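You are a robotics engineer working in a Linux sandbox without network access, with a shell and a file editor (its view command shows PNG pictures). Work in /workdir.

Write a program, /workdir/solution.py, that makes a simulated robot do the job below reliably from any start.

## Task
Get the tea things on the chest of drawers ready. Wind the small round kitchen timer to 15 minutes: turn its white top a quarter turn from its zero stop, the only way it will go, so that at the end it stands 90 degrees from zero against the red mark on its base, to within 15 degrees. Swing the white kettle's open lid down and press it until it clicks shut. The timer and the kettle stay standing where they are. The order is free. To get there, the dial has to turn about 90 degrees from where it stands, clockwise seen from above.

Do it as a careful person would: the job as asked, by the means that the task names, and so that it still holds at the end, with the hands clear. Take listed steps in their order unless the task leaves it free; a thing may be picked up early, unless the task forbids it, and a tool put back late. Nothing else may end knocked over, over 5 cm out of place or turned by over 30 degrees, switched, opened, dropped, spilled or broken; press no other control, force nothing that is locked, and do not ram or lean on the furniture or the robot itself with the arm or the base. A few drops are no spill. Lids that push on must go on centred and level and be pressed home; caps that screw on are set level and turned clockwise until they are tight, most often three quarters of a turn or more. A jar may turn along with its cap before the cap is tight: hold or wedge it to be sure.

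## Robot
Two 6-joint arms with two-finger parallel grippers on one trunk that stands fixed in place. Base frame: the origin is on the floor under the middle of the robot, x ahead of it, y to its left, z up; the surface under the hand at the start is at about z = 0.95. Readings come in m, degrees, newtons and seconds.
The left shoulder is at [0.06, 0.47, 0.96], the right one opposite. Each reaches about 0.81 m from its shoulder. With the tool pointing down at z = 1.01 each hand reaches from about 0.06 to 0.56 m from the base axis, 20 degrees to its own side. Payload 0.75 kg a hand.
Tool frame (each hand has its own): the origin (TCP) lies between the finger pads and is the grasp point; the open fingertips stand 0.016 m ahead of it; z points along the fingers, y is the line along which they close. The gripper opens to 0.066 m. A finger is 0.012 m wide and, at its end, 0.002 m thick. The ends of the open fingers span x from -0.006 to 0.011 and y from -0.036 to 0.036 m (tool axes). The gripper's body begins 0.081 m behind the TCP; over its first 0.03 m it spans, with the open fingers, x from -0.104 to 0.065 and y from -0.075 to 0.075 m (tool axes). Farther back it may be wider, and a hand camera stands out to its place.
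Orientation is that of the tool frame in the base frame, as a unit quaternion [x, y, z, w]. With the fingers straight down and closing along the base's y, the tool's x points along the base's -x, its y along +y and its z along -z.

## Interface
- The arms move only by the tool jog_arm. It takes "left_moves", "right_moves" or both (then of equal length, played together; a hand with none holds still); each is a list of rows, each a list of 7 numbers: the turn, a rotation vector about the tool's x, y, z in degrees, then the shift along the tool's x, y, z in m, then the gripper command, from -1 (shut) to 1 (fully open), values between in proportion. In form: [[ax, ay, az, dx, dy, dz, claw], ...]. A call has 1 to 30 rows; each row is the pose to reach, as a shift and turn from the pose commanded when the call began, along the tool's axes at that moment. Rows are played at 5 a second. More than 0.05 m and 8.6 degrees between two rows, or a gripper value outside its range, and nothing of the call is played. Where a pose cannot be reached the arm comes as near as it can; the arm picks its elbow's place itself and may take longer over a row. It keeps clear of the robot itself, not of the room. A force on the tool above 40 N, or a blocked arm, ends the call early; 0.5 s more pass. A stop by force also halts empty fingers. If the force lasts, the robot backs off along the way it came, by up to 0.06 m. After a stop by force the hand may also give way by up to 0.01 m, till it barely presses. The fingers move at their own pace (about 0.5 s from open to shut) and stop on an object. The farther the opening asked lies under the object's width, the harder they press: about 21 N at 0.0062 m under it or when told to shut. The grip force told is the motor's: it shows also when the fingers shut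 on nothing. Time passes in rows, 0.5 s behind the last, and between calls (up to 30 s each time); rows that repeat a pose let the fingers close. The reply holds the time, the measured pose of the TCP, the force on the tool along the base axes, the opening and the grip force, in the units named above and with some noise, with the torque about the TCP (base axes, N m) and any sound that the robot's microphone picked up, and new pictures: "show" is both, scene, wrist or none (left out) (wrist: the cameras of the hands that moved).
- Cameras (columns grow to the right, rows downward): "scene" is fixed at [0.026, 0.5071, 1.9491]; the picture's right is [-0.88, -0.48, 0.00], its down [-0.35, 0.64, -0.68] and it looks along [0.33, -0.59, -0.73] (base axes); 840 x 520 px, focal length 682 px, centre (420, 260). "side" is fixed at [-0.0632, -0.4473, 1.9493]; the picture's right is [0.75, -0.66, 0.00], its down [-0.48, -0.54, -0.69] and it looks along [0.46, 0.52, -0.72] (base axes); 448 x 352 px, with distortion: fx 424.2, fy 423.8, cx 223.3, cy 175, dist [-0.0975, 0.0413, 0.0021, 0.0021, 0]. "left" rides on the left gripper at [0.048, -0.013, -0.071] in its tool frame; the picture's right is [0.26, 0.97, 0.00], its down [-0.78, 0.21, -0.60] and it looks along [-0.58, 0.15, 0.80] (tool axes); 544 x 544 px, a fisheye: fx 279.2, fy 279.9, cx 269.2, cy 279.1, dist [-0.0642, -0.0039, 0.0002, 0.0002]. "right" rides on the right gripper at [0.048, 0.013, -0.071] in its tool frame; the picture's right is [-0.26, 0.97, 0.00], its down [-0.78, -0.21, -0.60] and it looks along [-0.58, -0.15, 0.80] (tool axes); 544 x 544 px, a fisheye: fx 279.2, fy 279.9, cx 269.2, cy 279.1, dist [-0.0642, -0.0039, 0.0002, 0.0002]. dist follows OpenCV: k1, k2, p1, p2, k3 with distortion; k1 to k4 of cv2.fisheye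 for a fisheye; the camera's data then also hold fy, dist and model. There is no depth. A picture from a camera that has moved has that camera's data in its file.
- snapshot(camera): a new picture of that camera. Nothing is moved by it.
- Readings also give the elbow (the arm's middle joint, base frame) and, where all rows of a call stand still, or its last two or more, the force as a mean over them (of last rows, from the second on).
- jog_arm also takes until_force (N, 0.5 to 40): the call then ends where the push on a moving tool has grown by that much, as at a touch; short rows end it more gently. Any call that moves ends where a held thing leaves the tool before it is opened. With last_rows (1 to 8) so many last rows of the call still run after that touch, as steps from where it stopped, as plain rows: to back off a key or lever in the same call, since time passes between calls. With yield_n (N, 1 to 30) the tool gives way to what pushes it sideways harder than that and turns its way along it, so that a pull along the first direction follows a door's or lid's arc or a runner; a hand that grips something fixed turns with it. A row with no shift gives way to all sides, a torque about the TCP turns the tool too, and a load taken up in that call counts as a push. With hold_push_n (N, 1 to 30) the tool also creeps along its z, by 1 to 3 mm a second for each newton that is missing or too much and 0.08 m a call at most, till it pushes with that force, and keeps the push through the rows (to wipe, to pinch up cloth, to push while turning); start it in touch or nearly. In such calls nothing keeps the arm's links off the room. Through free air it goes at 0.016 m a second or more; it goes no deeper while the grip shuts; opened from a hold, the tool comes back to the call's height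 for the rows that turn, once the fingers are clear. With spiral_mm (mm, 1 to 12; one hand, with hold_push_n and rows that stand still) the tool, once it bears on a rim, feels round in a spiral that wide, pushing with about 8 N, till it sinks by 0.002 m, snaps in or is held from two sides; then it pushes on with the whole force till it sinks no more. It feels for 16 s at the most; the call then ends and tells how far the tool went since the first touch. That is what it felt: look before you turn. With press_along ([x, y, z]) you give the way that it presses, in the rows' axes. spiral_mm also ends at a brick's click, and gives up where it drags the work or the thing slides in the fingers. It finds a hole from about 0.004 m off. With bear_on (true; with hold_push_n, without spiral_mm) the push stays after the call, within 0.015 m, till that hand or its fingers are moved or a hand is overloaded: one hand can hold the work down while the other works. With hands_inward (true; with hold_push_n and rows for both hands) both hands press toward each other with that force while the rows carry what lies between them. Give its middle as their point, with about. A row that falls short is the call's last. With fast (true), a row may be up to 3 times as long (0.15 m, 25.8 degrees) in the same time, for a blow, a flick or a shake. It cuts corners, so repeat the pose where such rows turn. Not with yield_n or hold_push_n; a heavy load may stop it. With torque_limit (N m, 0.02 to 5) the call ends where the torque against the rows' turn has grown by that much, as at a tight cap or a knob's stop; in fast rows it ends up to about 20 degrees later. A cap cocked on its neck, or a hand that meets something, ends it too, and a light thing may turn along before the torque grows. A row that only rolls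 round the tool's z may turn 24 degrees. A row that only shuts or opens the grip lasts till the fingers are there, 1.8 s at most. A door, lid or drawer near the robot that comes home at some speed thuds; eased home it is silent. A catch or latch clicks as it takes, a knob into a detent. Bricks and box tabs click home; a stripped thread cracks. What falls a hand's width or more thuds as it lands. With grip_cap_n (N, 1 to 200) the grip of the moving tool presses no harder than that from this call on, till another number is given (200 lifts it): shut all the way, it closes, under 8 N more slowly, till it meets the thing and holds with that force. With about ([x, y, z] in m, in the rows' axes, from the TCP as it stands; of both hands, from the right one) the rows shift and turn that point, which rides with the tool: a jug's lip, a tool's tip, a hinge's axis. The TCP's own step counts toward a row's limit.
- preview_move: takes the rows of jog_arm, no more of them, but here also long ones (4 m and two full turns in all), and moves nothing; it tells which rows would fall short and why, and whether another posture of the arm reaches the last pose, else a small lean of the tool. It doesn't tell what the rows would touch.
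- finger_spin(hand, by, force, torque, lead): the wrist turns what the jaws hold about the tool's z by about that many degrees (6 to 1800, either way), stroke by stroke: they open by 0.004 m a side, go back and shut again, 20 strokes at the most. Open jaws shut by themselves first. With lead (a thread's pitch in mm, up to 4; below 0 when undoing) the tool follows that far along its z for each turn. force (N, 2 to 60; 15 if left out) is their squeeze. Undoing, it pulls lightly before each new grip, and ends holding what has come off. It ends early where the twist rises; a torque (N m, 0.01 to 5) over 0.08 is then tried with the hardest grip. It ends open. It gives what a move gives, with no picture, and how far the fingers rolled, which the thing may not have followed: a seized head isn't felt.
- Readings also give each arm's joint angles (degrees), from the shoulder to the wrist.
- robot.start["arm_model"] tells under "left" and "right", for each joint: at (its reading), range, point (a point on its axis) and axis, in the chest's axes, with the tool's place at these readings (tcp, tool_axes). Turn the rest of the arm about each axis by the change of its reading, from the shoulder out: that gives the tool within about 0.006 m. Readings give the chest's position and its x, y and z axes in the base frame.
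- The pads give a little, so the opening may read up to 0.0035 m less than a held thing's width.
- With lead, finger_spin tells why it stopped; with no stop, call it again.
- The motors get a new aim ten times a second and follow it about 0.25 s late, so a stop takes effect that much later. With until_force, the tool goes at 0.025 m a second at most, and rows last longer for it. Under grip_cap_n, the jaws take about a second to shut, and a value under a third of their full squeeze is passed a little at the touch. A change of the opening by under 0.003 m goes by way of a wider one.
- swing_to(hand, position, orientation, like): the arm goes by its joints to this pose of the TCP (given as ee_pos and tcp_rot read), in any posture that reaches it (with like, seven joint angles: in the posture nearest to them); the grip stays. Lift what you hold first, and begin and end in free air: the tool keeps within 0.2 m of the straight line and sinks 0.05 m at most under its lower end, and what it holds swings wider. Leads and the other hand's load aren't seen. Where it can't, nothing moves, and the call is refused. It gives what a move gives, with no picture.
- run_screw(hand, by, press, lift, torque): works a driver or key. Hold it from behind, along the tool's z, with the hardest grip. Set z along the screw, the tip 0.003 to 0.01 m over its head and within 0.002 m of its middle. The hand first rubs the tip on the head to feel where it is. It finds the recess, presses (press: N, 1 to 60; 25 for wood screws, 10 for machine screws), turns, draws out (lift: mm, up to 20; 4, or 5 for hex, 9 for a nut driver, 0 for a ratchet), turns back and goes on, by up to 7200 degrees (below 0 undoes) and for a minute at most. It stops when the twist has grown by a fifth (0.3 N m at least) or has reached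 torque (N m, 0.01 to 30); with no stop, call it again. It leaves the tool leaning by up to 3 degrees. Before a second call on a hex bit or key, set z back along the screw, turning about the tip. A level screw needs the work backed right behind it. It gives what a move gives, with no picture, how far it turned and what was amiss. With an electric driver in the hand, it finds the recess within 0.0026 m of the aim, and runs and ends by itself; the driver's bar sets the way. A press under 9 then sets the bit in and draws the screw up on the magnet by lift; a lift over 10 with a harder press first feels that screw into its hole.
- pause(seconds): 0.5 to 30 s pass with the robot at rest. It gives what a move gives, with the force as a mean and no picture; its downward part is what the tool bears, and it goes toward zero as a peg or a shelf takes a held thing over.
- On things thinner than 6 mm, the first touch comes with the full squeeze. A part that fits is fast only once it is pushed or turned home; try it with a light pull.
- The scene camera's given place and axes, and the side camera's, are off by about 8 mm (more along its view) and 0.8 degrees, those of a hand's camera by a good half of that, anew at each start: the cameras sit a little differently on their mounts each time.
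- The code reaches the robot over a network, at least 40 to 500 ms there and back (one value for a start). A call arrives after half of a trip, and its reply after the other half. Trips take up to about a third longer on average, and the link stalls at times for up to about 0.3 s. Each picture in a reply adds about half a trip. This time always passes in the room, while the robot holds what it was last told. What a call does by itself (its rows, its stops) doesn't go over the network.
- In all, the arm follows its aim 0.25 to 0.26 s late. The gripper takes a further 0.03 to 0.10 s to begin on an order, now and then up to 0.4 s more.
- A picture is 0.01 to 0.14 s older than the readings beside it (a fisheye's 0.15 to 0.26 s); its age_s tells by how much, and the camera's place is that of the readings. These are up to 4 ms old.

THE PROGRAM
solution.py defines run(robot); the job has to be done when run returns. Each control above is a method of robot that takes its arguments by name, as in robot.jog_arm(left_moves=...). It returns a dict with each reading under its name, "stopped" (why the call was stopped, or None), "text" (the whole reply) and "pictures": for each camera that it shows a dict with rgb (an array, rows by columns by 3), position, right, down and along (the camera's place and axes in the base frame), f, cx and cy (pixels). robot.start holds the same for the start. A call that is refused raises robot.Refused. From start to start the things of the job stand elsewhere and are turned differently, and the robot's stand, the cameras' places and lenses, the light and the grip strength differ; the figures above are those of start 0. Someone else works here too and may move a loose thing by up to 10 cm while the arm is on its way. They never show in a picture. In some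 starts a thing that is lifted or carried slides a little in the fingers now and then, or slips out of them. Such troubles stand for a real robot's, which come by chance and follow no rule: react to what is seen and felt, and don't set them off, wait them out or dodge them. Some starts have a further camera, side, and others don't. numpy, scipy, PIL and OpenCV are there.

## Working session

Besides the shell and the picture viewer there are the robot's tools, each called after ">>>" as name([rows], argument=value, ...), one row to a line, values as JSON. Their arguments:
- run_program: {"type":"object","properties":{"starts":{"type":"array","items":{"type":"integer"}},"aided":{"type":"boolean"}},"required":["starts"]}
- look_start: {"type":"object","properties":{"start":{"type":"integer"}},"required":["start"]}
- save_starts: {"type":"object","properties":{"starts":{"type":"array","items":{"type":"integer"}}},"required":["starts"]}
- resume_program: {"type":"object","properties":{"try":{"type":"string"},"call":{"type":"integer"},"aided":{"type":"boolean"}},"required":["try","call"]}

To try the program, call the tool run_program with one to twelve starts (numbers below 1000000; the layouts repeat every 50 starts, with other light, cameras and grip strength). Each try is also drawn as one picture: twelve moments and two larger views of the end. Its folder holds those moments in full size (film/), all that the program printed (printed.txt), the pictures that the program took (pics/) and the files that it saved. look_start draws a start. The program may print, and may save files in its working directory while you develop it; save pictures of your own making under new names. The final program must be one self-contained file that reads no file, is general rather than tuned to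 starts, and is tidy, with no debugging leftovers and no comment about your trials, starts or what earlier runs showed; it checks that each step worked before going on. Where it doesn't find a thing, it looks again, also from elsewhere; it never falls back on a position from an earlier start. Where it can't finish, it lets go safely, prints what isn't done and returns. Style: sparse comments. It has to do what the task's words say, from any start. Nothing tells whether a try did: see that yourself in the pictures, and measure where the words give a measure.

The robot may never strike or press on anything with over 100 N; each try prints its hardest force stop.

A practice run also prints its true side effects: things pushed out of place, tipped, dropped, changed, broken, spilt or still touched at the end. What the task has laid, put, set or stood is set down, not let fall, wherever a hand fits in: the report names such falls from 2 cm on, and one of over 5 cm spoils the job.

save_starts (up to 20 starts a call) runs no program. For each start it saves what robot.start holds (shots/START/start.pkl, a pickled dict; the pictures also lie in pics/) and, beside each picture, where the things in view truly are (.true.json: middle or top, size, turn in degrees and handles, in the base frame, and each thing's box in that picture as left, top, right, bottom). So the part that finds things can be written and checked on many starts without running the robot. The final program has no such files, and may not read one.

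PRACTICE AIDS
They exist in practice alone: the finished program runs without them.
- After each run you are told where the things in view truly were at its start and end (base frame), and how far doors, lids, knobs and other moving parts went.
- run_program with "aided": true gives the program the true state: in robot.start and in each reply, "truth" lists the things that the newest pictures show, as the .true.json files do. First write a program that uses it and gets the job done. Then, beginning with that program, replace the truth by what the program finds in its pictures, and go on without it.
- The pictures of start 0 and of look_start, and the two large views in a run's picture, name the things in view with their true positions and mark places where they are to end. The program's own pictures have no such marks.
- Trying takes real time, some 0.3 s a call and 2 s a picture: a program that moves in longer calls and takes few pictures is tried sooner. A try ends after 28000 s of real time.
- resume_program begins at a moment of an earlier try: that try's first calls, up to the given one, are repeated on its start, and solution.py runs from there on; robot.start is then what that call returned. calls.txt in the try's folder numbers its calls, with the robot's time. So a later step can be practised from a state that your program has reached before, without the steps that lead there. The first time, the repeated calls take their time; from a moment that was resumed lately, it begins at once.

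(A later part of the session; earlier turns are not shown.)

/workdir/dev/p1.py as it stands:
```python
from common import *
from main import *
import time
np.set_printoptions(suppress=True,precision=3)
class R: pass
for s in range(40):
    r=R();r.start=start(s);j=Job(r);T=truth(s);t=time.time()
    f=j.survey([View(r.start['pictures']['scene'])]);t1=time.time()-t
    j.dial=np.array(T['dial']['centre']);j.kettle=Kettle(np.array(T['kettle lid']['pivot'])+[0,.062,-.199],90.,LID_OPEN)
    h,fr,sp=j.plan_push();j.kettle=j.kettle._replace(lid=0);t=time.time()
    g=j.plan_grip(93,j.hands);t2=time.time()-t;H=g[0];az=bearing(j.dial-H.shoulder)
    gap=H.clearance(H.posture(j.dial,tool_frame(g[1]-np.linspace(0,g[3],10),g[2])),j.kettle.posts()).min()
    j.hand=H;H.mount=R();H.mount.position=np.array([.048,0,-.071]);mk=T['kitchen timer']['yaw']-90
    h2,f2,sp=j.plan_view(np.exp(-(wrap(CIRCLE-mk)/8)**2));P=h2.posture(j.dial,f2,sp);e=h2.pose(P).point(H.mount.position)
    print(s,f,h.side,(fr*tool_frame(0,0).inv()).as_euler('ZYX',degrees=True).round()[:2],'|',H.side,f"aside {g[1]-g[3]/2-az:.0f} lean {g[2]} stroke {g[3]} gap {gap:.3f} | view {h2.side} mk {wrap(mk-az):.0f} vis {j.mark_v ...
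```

```bash
cd /workdir/dev; sed -i "s/mk=T\['kitchen timer'\]\['yaw'\]-90/mk=T['kitchen timer']['yaw']-90 if 'kitchen timer' in T else az/" p1.py; python p1.py
```

```text
0 (True, True) right [ 55. -52.] | left aside 0 lean 0.0 stroke 93.0 gap 0.110 | view left mk -87 vis 1.00 gap 0.048 [-0.075  0.     0.03 ] t 0.47 0.31
1 (True, True) right [ 56. -66.] | right aside 0 lean 0.0 stroke 93.0 gap 0.045 | view right mk 168 vis 1.00 gap 0.048 [-0.075  0.     0.03 ] t 0.39 0.31
2 (True, True) right [ 55. -52.] | right aside 110 lean 0.0 stroke 93.0 gap 0.026 | view left mk 0 vis 1.00 gap 0.037 [-0.06  0.    0.05] t 0.41 0.31
3 (True, True) right [ 53. -58.] | right aside 60 lean 0.0 stroke 93.0 gap 0.027 | view right mk 118 vis 1.00 gap 0.048 [-0.075  0.     0.03 ] t 0.42 0.32
4 (True, True) right [ 53. -58.] | right aside 70 lean 0.0 stroke 93.0 gap 0.035 | view right mk -108 vis 1.00 gap 0.048 [-0.075  0.     0.03 ] t 0.39 0.31
5 (True, True) right [ 56. -66.] | left aside -90 lean 0.0 stroke 93.0 gap 0.023 | view left mk -61 vis 1.00 gap 0.048 [-0.075  0.     0.03 ] t 0.42 0.31
6 (True, True) right [ 56. -66.] | right aside -20 lean 15.0 stroke 93.0 gap 0.024 | view right mk -59 vis 0.57 gap 0.037 [-0.06  0.    0.05] t 0.42 0.32
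7 (True, True) right [ 52. -60.] | right aside -10 lean 15.0 stroke 46.5 gap 0.025 | view left mk 0 vis 1.00 gap 0.035 [-0.06  0.    0.05] t 0.41 0.32
8 (True, True) right [ 55. -52.] | right aside -0 lean 7.5 stroke 93.0 gap 0.060 | view left mk 0 vis 1.00 gap 0.048 [-0.075  0.     0.03 ] t 0.39 0.31
9 (True, True) right [ 53. -58.] | left aside 20 lean 17.5 stroke 93.0 gap 0.024 | view right mk 0 vis 0.97 gap 0.036 [-0.035  0.     0.065] t 0.43 0.31
10 (True, True) right [ 55. -52.] | left aside 10 lean 35.0 stroke 93.0 gap 0.024 | view right mk 0 vis 0.99 gap 0.036 [-0.035  0.     0.065] t 0.40 0.31
11 (True, True) right [ 53. -58.] | left aside 0 lean 0.0 stroke 93.0 gap 0.042 | view right mk 0 vis 1.00 gap 0.045 [-0.075  0.     0.03 ] t 0.43 0.31
12 (True, True) right [ 53. -58.] | right aside 0 lean 0.0 stroke 93.0 gap 0.031 | view left mk 0 vis 1.00 gap 0.041 [-0.06  0.    0.05] t 0.46 0.32
13 (True, True) right [ 53. -58.] | right aside 50 lean 0.0 stroke 93.0 gap 0.027 | view right mk -143 vis 1.00 gap 0.048 [-0.075  0.     0.03 ] t 0.45 0.32
14 (True, True) right [ 53. -58.] | left aside -80 lean 0.0 stroke 93.0 gap 0.029 | view left mk -150 vis 1.00 gap 0.048 [-0.075  0.     0.03 ] t 0.44 0.32
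15 (True, True) right [ 53. -58.] | left aside 0 lean 0.0 stroke 93.0 gap 0.044 | view left mk 17 vis 1.00 gap 0.038 [-0.075  0.     0.03 ] t 0.44 0.31
16 (True, True) right [ 55. -52.] | right aside 10 lean 7.5 stroke 93.0 gap 0.025 | view left mk 0 vis 1.00 gap 0.041 [-0.06  0.    0.05] t 0.45 0.33
17 (True, True) right [ 53. -58.] | left aside 0 lean 7.5 stroke 93.0 gap 0.046 | view right mk 0 vis 1.00 gap 0.040 [-0.075  0.     0.03 ] t 0.44 0.33
18 (True, True) right [ 56. -66.] | right aside 60 lean 0.0 stroke 93.0 gap 0.033 | view right mk 0 vis 0.64 gap 0.039 [-0.075  0.     0.03 ] t 0.48 0.34
19 (True, True) right [ 53. -58.] | left aside 70 lean 0.0 stroke 93.0 gap 0.035 | view left mk 96 vis 1.00 gap 0.048 [-0.075  0.     0.03 ] t 0.42 0.33
20 (True, True) right [ 53. -58.] | left aside 0 lean 0.0 stroke 93.0 gap 0.103 | view left mk -158 vis 1.00 gap 0.048 [-0.075  0.     0.03 ] t 0.43 0.33
21 (True, True) right [ 53. -58.] | left aside 0 lean 0.0 stroke 93.0 gap 0.066 | view left mk -67 vis 1.00 gap 0.048 [-0.075  0.     0.03 ] t 0.46 0.35
22 (True, True) right [ 55. -52.] | right aside -20 lean 17.5 stroke 93.0 gap 0.027 | view right mk 80 vis 1.00 gap 0.048 [-0.075  0.     0.03 ] t 0.51 0.38
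23 (True, True) right [ 53. -58.] | left aside 0 lean 5.0 stroke 93.0 gap 0.061 | view right mk 0 vis 1.00 gap 0.048 [-0.075  0.     0.03 ] t 0.55 0.38
24 (True, True) right [ 53. -58.] | right aside 0 lean 0.0 stroke 93.0 gap 0.065 | view left mk 0 vis 1.00 gap 0.048 [-0.075  0.     0.03 ] t 0.51 0.36
25 (True, True) right [ 55. -52.] | left aside 0 lean 0.0 stroke 93.0 gap 0.128 | view left mk 147 vis 1.00 gap 0.048 [-0.075  0.     0.03 ] t 0.46 0.35
26 (True, True) right [ 55. -52.] | left aside 0 lean 0.0 stroke 93.0 gap 0.104 | view left mk 97 vis 1.00 gap 0.048 [-0.075  0.     0.03 ] t 0.50 0.34
27 (True, True) right [ 55. -52.] | right aside 60 lean 0.0 stroke 93.0 gap 0.026 | view right mk -111 vis 1.00 gap 0.048 [-0.075  0.     0.03 ] t 0.43 0.34
28 (True, True) right [ 53. -58.] | left aside 0 lean 0.0 stroke 93.0 gap 0.071 | view left mk 135 vis 1.00 gap 0.048 [-0.075  0.     0.03 ] t 0.46 0.35
29 (True, True) right [ 53. -58.] | left aside -50 lean 0.0 stroke 93.0 gap 0.027 | view left mk 42 vis 0.86 gap 0.034 [-0.075  0.     0.03 ] t 0.48 0.32
30 (True, True) right [ 53. -58.] | left aside -60 lean 0.0 stroke 93.0 gap 0.026 | view left mk -158 vis 1.00 gap 0.048 [-0.075  0.     0.03 ] t 0.48 0.36
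31 (True, True) right [ 56. -66.] | right aside 0 lean 0.0 stroke 93.0 gap 0.053 | view right mk -84 vis 1.00 gap 0.048 [-0.075  0.     0.03 ] t 0.47 0.34
32 (True, True) right [ 56. -66.] | left aside 0 lean 0.0 stroke 93.0 gap 0.147 | view left mk -73 vis 1.00 gap 0.048 [-0.075  0.     0.03 ] t 0.45 0.34
33 (True, True) right [ 53. -58.] | left aside 0 lean 0.0 stroke 93.0 gap 0.104 | view left mk -170 vis 1.00 gap 0.048 [-0.075  0.     0.03 ] t 0.45 0.35
34 (True, True) right [ 53. -58.] | right aside 0 lean 0.0 stroke 93.0 gap 0.104 | view right mk 30 vis 1.00 gap 0.048 [-0.075  0.     0.03 ] t 0.47 0.31
35 (True, True) right [ 53. -58.] | left aside 10 lean 20.0 stroke 93.0 gap 0.027 | view right mk 0 vis 0.97 gap 0.036 [-0.035  0.     0.065] t 0.44 0.34
36 (True, True) right [ 56. -66.] | left aside 0 lean 0.0 stroke 93.0 gap 0.092 | view left mk 1 vis 1.00 gap 0.048 [-0.075  0.     0.03 ] t 0.43 0.30
37 (True, True) right [ 56. -66.] | left aside 0 lean 0.0 stroke 93.0 gap 0.094 | view left mk -79 vis 1.00 gap 0.048 [-0.075  0.     0.03 ] t 0.46 0.35
38 (True, True) right [ 52. -60.] | left aside 0 lean 10.0 stroke 93.0 gap 0.052 | view right mk -22 vis 1.00 gap 0.036 [-0.035  0.     0.065] t 0.44 0.33
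39 (True, True) right [ 55. -52.] | right aside -0 lean 0.0 stroke 93.0 gap 0.028 | view left mk 0 vis 1.00 gap 0.041 [-0.06  0.    0.05] t 0.42 0.33
```

```bash
cd /workdir; cat dev/main.py dev/wrap.py > solution.py
```

```text
(no output)
```

>>> run_program(starts=[0,8], aided=true)

```text
start 0: the program ran to its end; ended at 140 s after 89 calls; force stops 0; side effects: none; picture: runs/008_start0/film.png
truly, at the start (base frame, m): dial middle [0.299, 0.093, 0.998], turned to 0.0 degrees (shut 0.0, open 355.0); kettle lid middle [0.551, -0.113, 1.206], turned to 81.8 degrees (shut 0.0, open 82.0); sponge middle [0.355, -0.416, 0.966]; wood cleaner bottle trigger middle [0.565, -0.473, 1.175], turned to -0.0 degrees (shut 0.0, open 20.0); wood cleaner bottle middle [0.565, -0.51, 1.085], turned -90.0 degrees; kitchen timer middle [0.299, 0.093, 0.967], turned -55.0 degrees; kettle switch middle [0.453, -0.115, 0.972], turned to 0.0 degrees (shut 0.0, open 14.0)
truly, at the end (base frame, m): dial middle [0.299, 0.095, 0.998], turned to 89.7 degrees (shut 0.0, open 355.0); kettle lid middle [0.55, -0.063, 1.149], turned to -0.0 degrees (shut 0.0, open 82.0); sponge middle [0.355, -0.416, 0.966]; wood cleaner bottle trigger middle [0.565, -0.473, 1.175], turned to -0.0 degrees (shut 0.0, open 20.0); wood cleaner bottle middle [0.565, -0.51, 1.085], turned -90.0 degrees; kitchen timer middle [0.299, 0.095, 0.967], turned -57.0 degrees; kettle switch middle [0.453, -0.116, 0.972], turned to 0.0 degrees (shut 0.0, open 14.0)
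truly, parts that move: dial turns from 0 (shut) to 355 (open) degrees: 0 at the start, 0 to 92 on the way, 89.7 at the end; kettle lid turns from 0 (shut) to 82 (open) degrees: 81.8 at the start, -0 to 81.8 on the way, -0 at the end; wood cleaner bottle trigger turns from 0 (shut) to 20 (open) degrees: -0 at the start, -0 to -0 on the way, -0 at the end; kettle switch turns from 0 (shut) to 14 (open) degrees: 0 at the start, 0 to 0 on the way, 0 at the end; top chest drawer slides from 0 (shut) to 343 (open) mm: 0 at the start, 0 to 0 on the way, 0 at the end
Done: shutting the kettle's lid.
  read_dial 1.0 mark -145 true [[0.0], [-55.0]] pics 11 t 60.0
SETBACK wind_timer the fingers are not round the dial
  read_dial 0.0 mark -145 true [[0.0], [-55.0]] pics 21 t 97.6
  turn_dial left head -13 lean 0.0 stroke 93
  read_dial 90.0 mark -148 true [[90.5], [-57.0]] pics 26 t 131.1
Done: winding the timer.

start 8: the program ran to its end; ended at 227 s after 144 calls; force stops 0; side effects: none; picture: runs/008_start8/film.png
truly, at the start (base frame, m): dial middle [0.34, -0.005, 0.998], turned to 0.0 degrees (shut 0.0, open 355.0); kettle lid middle [0.551, -0.113, 1.206], turned to 81.8 degrees (shut 0.0, open 82.0); sponge middle [0.355, -0.328, 0.966]; wood cleaner bottle trigger middle [0.565, -0.473, 1.175], turned to -0.0 degrees (shut 0.0, open 20.0); wood cleaner bottle middle [0.565, -0.51, 1.085], turned -90.0 degrees; kettle switch middle [0.453, -0.115, 0.972], turned to 0.0 degrees (shut 0.0, open 14.0)
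truly, at the end (base frame, m): dial middle [0.347, 0.003, 0.998], turned to 85.4 degrees (shut 0.0, open 355.0); kettle lid middle [0.551, -0.063, 1.149], turned to -0.0 degrees (shut 0.0, open 82.0); sponge middle [0.355, -0.328, 0.966]; wood cleaner bottle trigger middle [0.565, -0.473, 1.175], turned to -0.0 degrees (shut 0.0, open 20.0); wood cleaner bottle middle [0.565, -0.51, 1.085], turned -90.0 degrees; kettle switch middle [0.453, -0.115, 0.972], turned to 0.0 degrees (shut 0.0, open 14.0)
truly, parts that move: dial turns from 0 (shut) to 355 (open) degrees: 0 at the start, 0 to 87.7 on the way, 85.4 at the end; kettle lid turns from 0 (shut) to 82 (open) degrees: 81.8 at the start, -0 to 81.8 on the way, -0 at the end; wood cleaner bottle trigger turns from 0 (shut) to 20 (open) degrees: -0 at the start, -0 to -0 on the way, -0 at the end; kettle switch turns from 0 (shut) to 14 (open) degrees: 0 at the start, 0 to 0 on the way, 0 at the end; top chest drawer slides from 0 (shut) to 343 (open) mm: 0 at the start, 0 to 0 on the way, 0 at the end
TEXT jog_arm ['right hand out of reach, approached as far as the arm can: row 12 (row 12: the arm is stretched; short by 0.01 m and 2.0 degrees)']
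Done: shutting the kettle's lid.
  read_dial -1.0 mark 48 true [[0.0], [139.0]] pics 15 t 73.9
  turn_dial right head 105 lean 10.0 stroke 94
  read_dial 54.0 mark 6 true [[51.8], [95.0]] pics 28 t 138.6
SETBACK wind_timer the fingers are not round the dial
  read_dial 48.0 mark 4 true [[47.5], [95.0]] pics 38 t 181.9
  turn_dial right head 81 lean 7.5 stroke 45
  read_dial 87.0 mark 3 true [[86.3], [93.0]] pics 43 t 216.9
Done: winding the timer.
```

```bash
cd /workdir; grep -v fit_edges runs/008_start8/trace.txt | cut -c1-190 | sed -n 1,150p
```

```text
   0.0 pic 0 scene [[[0.34, -0.005, 0.998], 0.0], [[0.551, -0.113, 1.206], 81.8]]
   0.0   survey (True, True) Kettle(foot=array([ 0.5524, -0.0844,  0.95  ]), yaw=np.float64(90.05175338602236), lid=82.0) [ 0.3427 -0.0309  0.998 ]
   0.0   plan_push right [ 58. -50.  -0.]
   7.1 TEXT jog_arm ['right hand out of reach, approached as far as the arm can: row 12 (row 12: the arm is stretched; short by 0.01 m and 2.0 degrees)']
   7.1   play r tips [ 0.491  -0.2477  1.3045] lead [ 4.8 15.9 13.8] rv [ 53.5 -47.3   1.9] F [-8.3 -2.6 -7.9] Tz -0.18 w 0.066 0.0 span 0.605
   7.1 pic 1 right [[[0.34, -0.005, 0.998], 0.0], [[0.551, -0.113, 1.206], 81.8]]
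   7.1   fit_mount [ 0.0535  0.0141 -0.0794] 0.91
   7.1   fit_lid Kettle(foot=array([ 0.5549, -0.0467,  0.9392]), yaw=np.float64(85.90452717946273), lid=82.0)
   7.1   plan_push right [ 56. -52.   0.]
   9.7   play r tips [ 0.5202 -0.1665  1.2358] lead [-5.2 11.4 30.7] rv [ 50.9 -47.8   2.5] F [25.6 10.5 20.4] Tz 0.2 w 0.066 0.0 span 0.585
   9.7 pic 2 right [[[0.34, -0.005, 0.998], 0.0], [[0.551, -0.113, 1.206], 81.8], [[0.34, -0.005, 0.967], 139.0, 0]]
   9.7   fit_lid Kettle(foot=array([ 0.5594, -0.0534,  0.9434]), yaw=np.float64(84.1684817469162), lid=82.0)
  11.4   play r tips [ 0.5202 -0.1665  1.2357] lead [-5.2 11.4 30.8] rv [ 50.8 -47.8   2.6] F [25.2 10.5 20. ] Tz 0.16 w 0.0001 26.3 span 0.584
  13.4   play r tips [ 0.528  -0.1442  1.1926] lead [-3.8 12.5 32.2] rv [ 50.5 -47.4   2.4] F [22.4 11.6 14.9] Tz 0.15 w 0.0001 25.9 span 0.568
  17.0 TEXT jog_arm ['heard: click']
  20.6   play r tips [ 0.5315 -0.0519  1.1603] lead [ 3.1 16.7  0.7] rv [ 51.8 -51.4   0.8] F [16.4 13.7 23.9] Tz -0.01 w 0.0001 25.8 span 0.574
  24.2   play r tips [ 0.5301 -0.0521  1.16  ] lead [ 4.5 16.9  1.1] rv [ 51.8 -51.8   0.9] F [15.3 12.1 27. ] Tz 0.01 w 0.0001 25.8 span 0.571
  26.2   play r tips [ 0.5242 -0.0631  1.1875] lead [-4.1 -1.8 24.3] rv [ 51.9 -48.9   1.5] F [-22.9 -16.9 -19.4] Tz 0.0 w 0.0001 26.0 span 0.590
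  29.8   play r tips [ 0.473  -0.1399  1.2605] lead [-14.5  -6.7  31.5] rv [ 50.8 -47.9   1.9] F [20.5 13.  17.5] Tz -0.18 w 0.0001 25.5 span 0.583
  31.2   play r tips [ 0.4727 -0.1408  1.259 ] lead [-14.3  -5.7  32.9] rv [ 51.1 -47.6   2.1] F [21.2 12.5 20.2] Tz 0.14 w 0.0662 0.1 span 0.582
  32.1   renew_aim r tips [ 0.4728 -0.1406  1.2574] lead [-0.2 -0.3  1.6] rv [ 51.1 -47.4   2.2] F [0.7 0.9 6.3] Tz 0.01 w 0.0662 0.1 span 0.582
  32.1 pic 3 right [[[0.34, -0.005, 0.998], 0.0], [[0.551, -0.063, 1.149], -0.0], [[0.34, -0.005, 0.967], 139.0, 0]]
  32.1   fit_lid Kettle(foot=array([ 0.5455, -0.0582,  0.942 ]), yaw=np.float64(84.02965760567898), lid=0)
  32.1   shut_lid ok
  37.0   play r tips [ 0.3073 -0.467   1.1383] lead [-7.3 -2.5  4. ] rv [0.2 1.4 0.2] F [11.1  0.6  7. ] Tz 0.03 w 0.0662 0.1 span 0.468
  37.0 pic 4 scene [[[0.34, -0.005, 0.998], 0.0], [[0.551, -0.063, 1.149], -0.0]]
  37.0   survey (True, True) Kettle(foot=array([ 0.5518, -0.0834,  0.95  ]), yaw=np.float64(84.02861585450273), lid=0) [ 0.3427 -0.0309  0.998 ]
  37.0   plan_grip right head 104 lean 2.5 stroke 93
  43.9   play r tips [ 0.3207 -0.0682  1.1592] lead [-2.5 -0.9  6.8] rv [ 57.1 -14.   -0.2] F [-14.1 -22.4 -21.5] Tz -0.02 w 0.0662 0.0 span 0.591
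  43.9 pic 5 scene [[[0.34, -0.005, 0.998], 0.0], [[0.551, -0.063, 1.149], -0.0], [[0.34, -0.005, 0.967], 139.0, 0]]
  43.9   survey (True, True) Kettle(foot=array([ 0.5524, -0.0839,  0.95  ]), yaw=np.float64(84.02897879039547), lid=0) [ 0.3427 -0.0309  0.998 ]
  43.9 pic 6 right [[[0.34, -0.005, 0.998], 0.0], [[0.551, -0.063, 1.149], -0.0], [[0.34, -0.005, 0.967], 139.0, 0]]
  43.9   sight seen [-13.9  20.  173. ] dial [ 0.3366 -0.0064  0.9962] slack [ 0.1 -0.8  0. ]
  46.2   play r tips [ 0.3204 -0.0314  1.1056] lead [ 1.1 -0.4  0.7] rv [ 59.  -14.5  -0.1] F [2.8 4.  8.1] Tz 0.08 w 0.0662 0.0 span 0.578
  46.2 pic 7 right [[[0.34, -0.005, 0.998], 0.0], [[0.551, -0.063, 1.149], -0.0], [[0.34, -0.005, 0.967], 139.0, 0]]
  46.2   sight seen [ -1.3  -1.4 114.2] dial [ 0.34   -0.0094  0.9951] slack [-0.6 -0.6 -0. ]
  47.8   play r tips [ 0.3347 -0.0199  1.0514] lead [-0.7  0.8  6.7] rv [58.7 -9.   0.1] F [-15.3 -23.4 -13.9] Tz -0.04 w 0.0662 0.1 span 0.580
  47.8 pic 8 right [[[0.34, -0.005, 0.998], 0.0], [[0.551, -0.063, 1.149], -0.0], [[0.34, -0.005, 0.967], 139.0, 0]]
  47.8   sight seen [-3.4 -0.4 56.2] dial [ 0.3456 -0.0092  0.9969] slack [-1.3 -1.2 -0.9]
  49.2   play r tips [ 0.3337 -0.0266  1.0725] lead [-3.5 -6.  22.2] rv [ 59.6 -11.2  -0.6] F [ 9.9 18.7  5.9] Tz -0.05 w 0.0662 0.1 span 0.578
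  51.2   play r tips [ 0.3101 -0.0644  1.0544] lead [-0.7 -3.3 16.1] rv [ 58.3 -41.9   0.1] F [ 8.8 15.5  5.4] Tz -0.01 w 0.0662 0.1 span 0.419
  52.6   play r tips [ 0.3136 -0.0592  1.0115] lead [1.6 1.  2.8] rv [ 58.4 -36.8  -0.1] F [-1.4 -3.6  3.7] Tz 0.03 w 0.0662 0.0 span 0.419
  52.6 pic 9 right [[[0.34, -0.005, 0.998], 0.0], [[0.551, -0.063, 1.149], -0.0], [[0.34, -0.005, 0.967], 139.0, 0]]
  52.6   sight seen [-39.5  -4.1  48.2] dial [ 0.3495 -0.0095  0.9972] slack [-1.9 -1.4 -2.3]
  52.6   zero_scores 49 0.83
  52.6   find_mark None cam az -127 el 20
  58.7   play r tips [ 0.3028 -0.4696  1.1326] lead [-3.1 -0.   9.6] rv [-0.   2.3 -0.1] F [ 1.5  1.3 -9.1] Tz 0.03 w 0.0662 0.0 span 0.463
  65.1   play l tips [0.3192 0.0433 1.1573] lead [-0.4 -1.6  3.4] rv [-58.9 -19.1   0.6] F [-10.8  20.7 -15.5] Tz -0.1 w 0.066 0.0 span 0.587
  65.1 pic 10 scene [[[0.34, -0.005, 0.998], 0.0], [[0.551, -0.063, 1.149], -0.0], [[0.34, -0.005, 0.967], 139.0, 0]]
  65.1   survey (True, True) Kettle(foot=array([ 0.5574, -0.0887,  0.95  ]), yaw=np.float64(84.02994900293807), lid=0) [ 0.3425 -0.0375  0.998 ]
  65.1 pic 11 left [[[0.34, -0.005, 0.998], 0.0], [[0.551, -0.063, 1.149], -0.0], [[0.34, -0.005, 0.967], 139.0, 0]]
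  65.1   fit_mount [ 0.0503 -0.0099 -0.0756] 0.95
  65.1   sight seen [  9.   -2.9 169.1] dial [ 0.3453 -0.0019  0.9962] slack [ 0.  -0.8 -0. ]
  67.5   play l tips [0.33   0.0243 1.1076] lead [ 0.2 -0.8 -1.2] rv [-58.9 -14.9   0.7] F [-2.5  4.   1.5] Tz 0.03 w 0.066 0.0 span 0.586
  67.5 pic 12 left [[[0.34, -0.005, 0.998], 0.0], [[0.551, -0.063, 1.149], -0.0], [[0.34, -0.005, 0.967], 139.0, 0]]
  67.5   sight seen [ -1.3  -2.6 114.6] dial [ 0.3431 -0.0077  0.9981] slack [-0.7 -1.4 -0.1]
  68.9   play l tips [0.3352 0.008  1.0606] lead [-0.4 -1.4 -0.7] rv [-59.1 -14.9   0.3] F [ 3.4 -3.3  7.9] Tz -0.02 w 0.066 0.0 span 0.573
  68.9 pic 13 left [[[0.34, -0.005, 0.998], 0.0], [[0.551, -0.063, 1.149], -0.0], [[0.34, -0.005, 0.967], 139.0, 0]]
  68.9   sight seen [-0.8 -1.9 64.8] dial [ 0.3419 -0.008   0.9981] slack [-0.9 -1.4 -0. ]
  70.3   play l tips [0.3307 0.0142 1.0842] lead [-3.4  5.8 21. ] rv [-59.5 -16.9   0.7] F [ 4.6 -7.3 -2.1] Tz -0.04 w 0.066 0.0 span 0.573
  72.7   play l tips [0.3558 0.0753 1.0525] lead [-0.1  1.8 -0. ] rv [-108.7   -1.6    3.3] F [-6.3  7.8 -1.8] Tz 0.06 w 0.066 0.0 span 0.570
  73.9   play l tips [0.3666 0.0646 1.0096] lead [-0.4 -1.4  2.4] rv [-108.6    0.8   -0.1] F [-16.8  21.3 -10.4] Tz 0.02 w 0.066 0.0 span 0.575
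  73.9 pic 14 left [[[0.34, -0.005, 0.998], 0.0], [[0.551, -0.063, 1.149], -0.0], [[0.34, -0.005, 0.967], 139.0, 0]]
  73.9   sight seen [-76.9  -0.7  10.2] dial [ 0.3422 -0.0081  0.9984] slack [-0.9 -1.5 -0.5]
  73.9   zero_scores 49 0.82
  73.9   find_mark 48.079329339023445 cam az 76 el 39
  73.9   read_dial -1.0 mark 48 true [[0.0], [139.0]] pics 15 t 73.9
  73.9   plan_grip right head 106 lean 7.5 stroke 94
  80.8   play l tips [0.3051 0.4711 1.1398] lead [-5.  -0.7  2.1] rv [-0.4  0.9  0.1] F [11.5  0.7  6.1] Tz -0.03 w 0.066 0.0 span 0.467
  86.8   play r tips [ 0.3105 -0.0628  1.1562] lead [0.6 3.6 5.4] rv [ 58.4 -18.7   0. ] F [-11.  -19.5 -15.5] Tz 0.04 w 0.0662 0.1 span 0.573
  86.8 pic 15 scene [[[0.34, -0.005, 0.998], 0.0], [[0.551, -0.063, 1.149], -0.0], [[0.34, -0.005, 0.967], 139.0, 0]]
  86.8   survey (True, True) Kettle(foot=array([ 0.5525, -0.0842,  0.95  ]), yaw=np.float64(84.03271380121069), lid=0) [ 0.3427 -0.0309  0.998 ]
  86.8 pic 16 right [[[0.34, -0.005, 0.998], 0.0], [[0.551, -0.063, 1.149], -0.0], [[0.34, -0.005, 0.967], 139.0, 0]]
  86.8   sight seen [-10.1  -4.5 172.3] dial [ 0.3365 -0.0045  0.9958] slack [ 0.1 -1.1 -0. ]
  89.0   play r tips [ 0.3201 -0.0313  1.0977] lead [1.1 1.1 7.9] rv [ 58.9 -13.7   0.1] F [-12.3 -22.5 -14.9] Tz -0.05 w 0.0662 0.1 span 0.576
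  89.0 pic 17 right [[[0.34, -0.005, 0.998], 0.0], [[0.551, -0.063, 1.149], -0.0], [[0.34, -0.005, 0.967], 139.0, 0]]
  89.0   sight seen [ -7.2  -2.2 106.1] dial [ 0.3466 -0.0055  0.9975] slack [-1.3 -1.8  0. ]
  90.6   play r tips [ 0.3389 -0.0165  1.0529] lead [1.8 1.2 7.5] rv [58.5 -8.8 -0.3] F [-15.4 -24.1 -14.1] Tz -0.05 w 0.0662 0.0 span 0.586
  90.6 pic 18 right [[[0.34, -0.005, 0.998], 0.0], [[0.551, -0.063, 1.149], -0.0], [[0.34, -0.005, 0.967], 139.0, 0]]
  90.6   sight seen [-4.1 -1.8 56.5] dial [ 0.3491 -0.0088  0.9976] slack [-1.8 -1.7  0. ]
  90.6   plan_grip right head 105 lean 10.0 stroke 94
  93.2   play r tips [ 0.3517 -0.0192  1.0442] lead [-0.   0.1  7.4] rv [104.6  -9.2   0.7] F [-19.4 -25.7 -15.7] Tz -0.15 w 0.0662 0.1 span 0.596
  94.4   play r tips [ 0.3533 -0.0147  1.0194] lead [-2.7 -2.2 24.8] rv [104.7  -9.    1.4] F [20.8 28.7 11.8] Tz -0.03 w 0.0662 0.1 span 0.590
  94.4 pic 19 right [[[0.34, -0.005, 0.998], 0.0], [[0.551, -0.063, 1.149], -0.0], [[0.34, -0.005, 0.967], 139.0, 0]]
  94.4   sight seen [-3.8  2.  23.1] dial [ 0.3489 -0.0082  0.9972] slack [-1.8 -1.7  0. ]
  95.8   play r tips [ 0.3511 -0.0134  1.0247] lead [-3.4 -2.1 24.2] rv [104.9  -9.9   0.2] F [19.4 26.7  9.6] Tz 0.11 w 0.0662 0.1 span 0.587
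  95.8 pic 20 right [[[0.34, -0.005, 0.998], 0.0], [[0.551, -0.063, 1.149], -0.0], [[0.34, -0.005, 0.967], 139.0, 0]]
  95.8   sight seen [-0.5  0.7 27.7] dial [ 0.349  -0.0086  0.9974] slack [-1.8 -1.6  0.1]
  97.4   play r tips [ 0.3491 -0.0121  1.012 ] lead [-2.8 -2.3 24.2] rv [104.8 -10.    0.3] F [21.1 27.2  9.8] Tz 0.04 w 0.0662 0.0 span 0.581
  97.4 pic 21 right [[[0.34, -0.005, 0.998], 0.0], [[0.551, -0.063, 1.149], -0.0], [[0.34, -0.005, 0.967], 139.0, 0]]
  97.4   sight seen [-0.9 -1.  14.8] dial [ 0.3492 -0.0086  0.9976] slack [-1.8 -1.7  0.1]
  98.8   play r tips [ 0.3487 -0.0115  1.0067] lead [-1.8 -2.  23.8] rv [104.7  -9.8   0.2] F [20.1 26.8  9.3] Tz 0.06 w 0.0662 0.0 span 0.579
 100.0   play r tips [ 0.3496 -0.0105  1.0054] lead [-1.6 -2.4 24.9] rv [105.3 -10.3  -0.3] F [11.5 17.9  4.1] Tz 0.0 w 0.0662 0.1 span 0.578
 101.2   play r tips [ 0.3495 -0.0114  0.9989] lead [-1.7 -1.1 25.4] rv [105.3 -10.   -0.1] F [19.7 26.7  8.7] Tz 0.09 w 0.0662 0.1 span 0.575
 102.4   play r tips [ 0.3492 -0.0106  0.9937] lead [-1.8  0.6 24.3] rv [104.9 -10.   -0. ] F [18.2 24.8  8.7] Tz 0.06 w 0.0662 0.0 span 0.574
 102.4 pic 22 right [[[0.34, -0.005, 0.998], 0.0], [[0.551, -0.063, 1.149], -0.0], [[0.34, -0.005, 0.967], 139.0, 0]]
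 102.4   sight seen [-2.8 -0.4 -3.5] dial [ 0.349  -0.0084  0.9976] slack [-1.8 -1.7  0.1]
 103.8   play r tips [ 0.3486 -0.0105  0.9941] lead [-1.2  0.5 23.9] rv [104.8  -9.8  -0.2] F [16.1 22.1  6.1] Tz 0.03 w 0.0606 33.0 span 0.574
 105.4   play r tips [ 0.3449 -0.0166  0.994 ] lead [-2.9 -1.2 10.9] rv [104.7  -9.1   0.5] F [5.  6.4 2.9] Tz -0.07 w 0.0606 32.9 span 0.570
 110.2   play r tips [ 0.3411 -0.0172  0.9948] lead [-0.3  1.3  9.6] rv [10.9 -8.3 -1.2] F [-14.3 -26.   -5.4] Tz 0.07 w 0.0606 33.3 span 0.572
 112.0   play r tips [ 0.3455 -0.0089  1.0076] lead [ 0.2  1.8 10.2] rv [ 10.4 -10.2   1. ] F [-12.5 -24.3 -10.6] Tz 0.04 w 0.0606 32.7 span 0.577
 112.0   twist 94.1
 113.2   play r tips [ 0.3462 -0.0079  1.0078] lead [-0.5  0.9 10. ] rv [ 10.7 -10.4   1.2] F [-3.5 -5.7 -1.1] Tz 0.02 w 0.0659 0.1 span 0.577
 115.4   play r tips [ 0.3353 -0.0137  1.0703] lead [0.1 0.2 6.4] rv [  9.6 -10.1   1. ] F [-13.1 -25.6 -14.5] Tz 0.06 w 0.0659 0.2 span 0.600
 115.4   turn_dial right head 105 lean 10.0 stroke 94
 123.2   play r tips [ 0.306  -0.4694  1.137 ] lead [-6.  -0.3  5.2] rv [-0.2  1.5 -0.1] F [12.7  1.4  8.9] Tz -0.08 w 0.0659 0.0 span 0.467
 129.6   play l tips [0.3175 0.0439 1.1578] lead [ 0.7 -1.1  3.1] rv [-59.1 -19.1   0.7] F [-12.1  20.3 -17.8] Tz -0.03 w 0.066 0.0 span 0.587
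 129.6 pic 23 scene [[[0.34, 0.001, 0.998], 52.7], [[0.551, -0.063, 1.149], -0.0], [[0.34, 0.001, 0.967], 95.0, 0]]
 129.6   survey (False, True) Kettle(foot=array([ 0.5588, -0.0617,  0.9496]), yaw=np.float64(84.03271380121069), lid=0) [ 0.341 -0.029  0.998]
 129.6 pic 24 left [[[0.34, 0.001, 0.998], 52.7], [[0.551, -0.063, 1.149], -0.0], [[0.34, 0.001, 0.967], 95.0, 0]]
 129.6   sight seen [  3.3  -4.2 168.2] dial [0.345  0.0051 0.9963] slack [ 0.  -0.7 -0. ]
 131.8   play l tips [0.3284 0.0303 1.1083] lead [ 1.4 -0.  -1.9] rv [-58.9 -15.2   0.8] F [ 2.3 -4.6  9.4] Tz 0.02 w 0.066 0.0 span 0.581
 131.8 pic 25 left [[[0.34, 0.001, 0.998], 52.5], [[0.551, -0.063, 1.149], -0.0], [[0.34, 0.001, 0.967], 95.0, 0]]
 131.8   sight seen [ -0.2  -1.4 115.5] dial [ 0.3409 -0.001   0.9977] slack [-0.9 -1.2 -0.1]
 133.3   play l tips [0.3357 0.0105 1.0562] lead [-0.4 -1.7  4.4] rv [-59.   -9.5   0.6] F [-15.   25.5 -14.7] Tz -0.07 w 0.066 0.0 span 0.588
 133.3 pic 26 left [[[0.34, 0.001, 0.998], 52.3], [[0.551, -0.063, 1.149], -0.0], [[0.34, 0.001, 0.967], 95.0, 0]]
 133.3   sight seen [-2.9 -2.1 59.7] dial [ 0.3407 -0.0019  0.9979] slack [-1.1 -1.4 -0.1]
 134.8   play l tips [0.3303 0.0198 1.079 ] lead [-2.8  3.9 20. ] rv [-59.1 -11.2   1. ] F [ 16.5 -27.6  14.5] Tz -0.02 w 0.066 0.2 span 0.586
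 137.4   play l tips [0.3673 0.0756 1.0448] lead [-1.9  3.2  7.3] rv [-118.8   -0.2    2.1] F [  8.4 -12.3   6.4] Tz 0.07 w 0.066 0.2 span 0.577
 138.6   play l tips [0.3773 0.0669 1.0094] lead [-0.3 -2.9  2.4] rv [-118.7    0.9   -0.4] F [-18.   21.6 -10.6] Tz 0.06 w 0.066 0.0 span 0.580
 138.6 pic 27 left [[[0.34, 0.001, 0.998], 51.8], [[0.551, -0.063, 1.149], -0.0], [[0.34, 0.001, 0.967], 95.0, 0]]
 138.6   sight seen [-78.3   1.    9.8] dial [ 0.341  -0.0025  0.9985] slack [-1.  -1.5 -0.1]
 138.6   zero_scores 132 0.77
 138.6   find_mark 6.033183167015139 cam az 66 el 39
 138.6   read_dial 54.0 mark 6 true [[51.8], [95.0]] pics 28 t 138.6
 138.6   plan_grip left head -40 lean 7.5 stroke 39
 138.6   plan_grip left head -40 lean 7.5 stroke 39
 140.4   play l tips [0.3705 0.0796 1.031 ] lead [-4.7  2.3 18.4] rv [-118.6    0.9    0.7] F [ 18.8 -24.5   9.5] Tz -0.01 w 0.066 0.1 span 0.574
 143.4   play l tips [0.3266 0.0221 1.091 ] lead [-1.3 -2.1  3.4] rv [-40.   -9.5  -0.2] F [-13.   25.1 -15.9] Tz -0.02 w 0.066 0.0 span 0.597
 144.6   play l tips [0.3368 0.0043 1.0483] lead [-1.7 -1.5  4.6] rv [-39.8  -7.1   0.9] F [-15.1  25.7 -15. ] Tz -0.05 w 0.066 0.0 span 0.600
 146.0   play l tips [ 0.3369 -0.0019  1.0268] lead [-2.6  2.4 15.8] rv [-39.9  -6.4   0.3] F [ 13.5 -24.2  11.4] Tz 0.03 w 0.066 0.1 span 0.596
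 146.0 pic 28 left [[[0.34, 0.001, 0.998], 51.1], [[0.551, -0.063, 1.149], -0.0], [[0.34, 0.001, 0.967], 95.0, 0]]
 146.0   sight seen [ 0.   2.1 28.9] dial [ 0.3406 -0.0021  0.998 ] slack [-1.1 -1.4  0. ]
 147.2   play l tips [ 0.3365 -0.0014  1.0172] lead [-1.7  4.2 23.4] rv [-39.8  -6.8   0.3] F [ 17.3 -32.2  11.8] Tz 0.01 w 0.066 0.0 span 0.589
 147.2 pic 29 left [[[0.34, 0.001, 0.998], 50.9], [[0.551, -0.063, 1.149], -0.0], [[0.34, 0.001, 0.967], 95.0, 0]]
 147.2   sight seen [-1.3  1.9 19.5] dial [ 0.3404 -0.0022  0.9979] slack [-1.1 -1.4  0.1]
 148.4   play l tips [0.3379 0.0006 1.0126] lead [-1.2  3.  23.8] rv [-39.7  -7.5  -0.1] F [ 17.3 -29.9  11.4] Tz 0.01 w 0.066 0.1 span 0.583
 148.4 pic 30 left [[[0.34, 0.001, 0.998], 50.8], [[0.551, -0.063, 1.149], -0.0], [[0.34, 0.001, 0.967], 95.0, 0]]
 148.4   sight seen [-1.7 -0.3 14.6] dial [ 0.3405 -0.0019  0.9983] slack [-1.1 -1.4  0.1]
 149.8   play l tips [0.3395 0.0007 1.0084] lead [-1.8  1.7 22.5] rv [-39.7  -7.5  -0.1] F [ 16.5 -29.5   9.8] Tz 0.05 w 0.066 0.1 span 0.582
 150.8   play l tips [0.3401 0.0005 1.0091] lead [-2.7  0.4 20.6] rv [-39.7  -7.7  -0. ] F [-0.8  2.6 -6.5] Tz -0.03 w 0.066 0.1 span 0.582
 151.8   play l tips [ 0.3395 -0.0005  1.0107] lead [-3.1  0.1 17.1] rv [-39.7  -7.9  -0.2] F [ -6.9  13.4 -10.6] Tz -0.04 w 0.066 0.1 span 0.583
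 153.2   play l tips [ 0.3383 -0.0014  1.0051] lead [-1.8  0.4 12.2] rv [-39.9  -7.7  -0. ] F [ 5.3 -9.3  2.4] Tz 0.04 w 0.066 0.1 span 0.581
 154.6   play l tips [ 0.3395 -0.0019  0.9979] lead [-0.8  0.6  7.6] rv [-39.7  -7.7  -0. ] F [-2.1  2.8 -1.5] Tz -0.05 w 0.066 0.1 span 0.579
 154.6 pic 31 left [[[0.34, 0.001, 0.998], 50.2], [[0.551, -0.063, 1.149], -0.0], [[0.34, 0.001, 0.967], 95.0, 0]]
 154.6   sight seen [-0.9  0.6  0.1] dial [ 0.3406 -0.002   0.9979] slack [-1.1 -1.4  0.1]
 157.0   play l tips [0.3331 0.0051 1.0617] lead [-0.8 -1.8  3.3] rv [-39.8  -8.3  -0.1] F [-14.   26.6 -15.4] Tz 0.06 w 0.066 0.1 span 0.600
 157.0 SETBACK turn_dial the fingers are not round the dial
 157.0 SETBACK wind_timer the fingers are not round the dial
 164.8   play l tips [0.3058 0.4709 1.1381] lead [-5.8 -0.5  3.8] rv [0.2 0.9 0. ] F [12.6 -0.5  9.2] Tz 0.06 w 0.066 0.1 span 0.466
```

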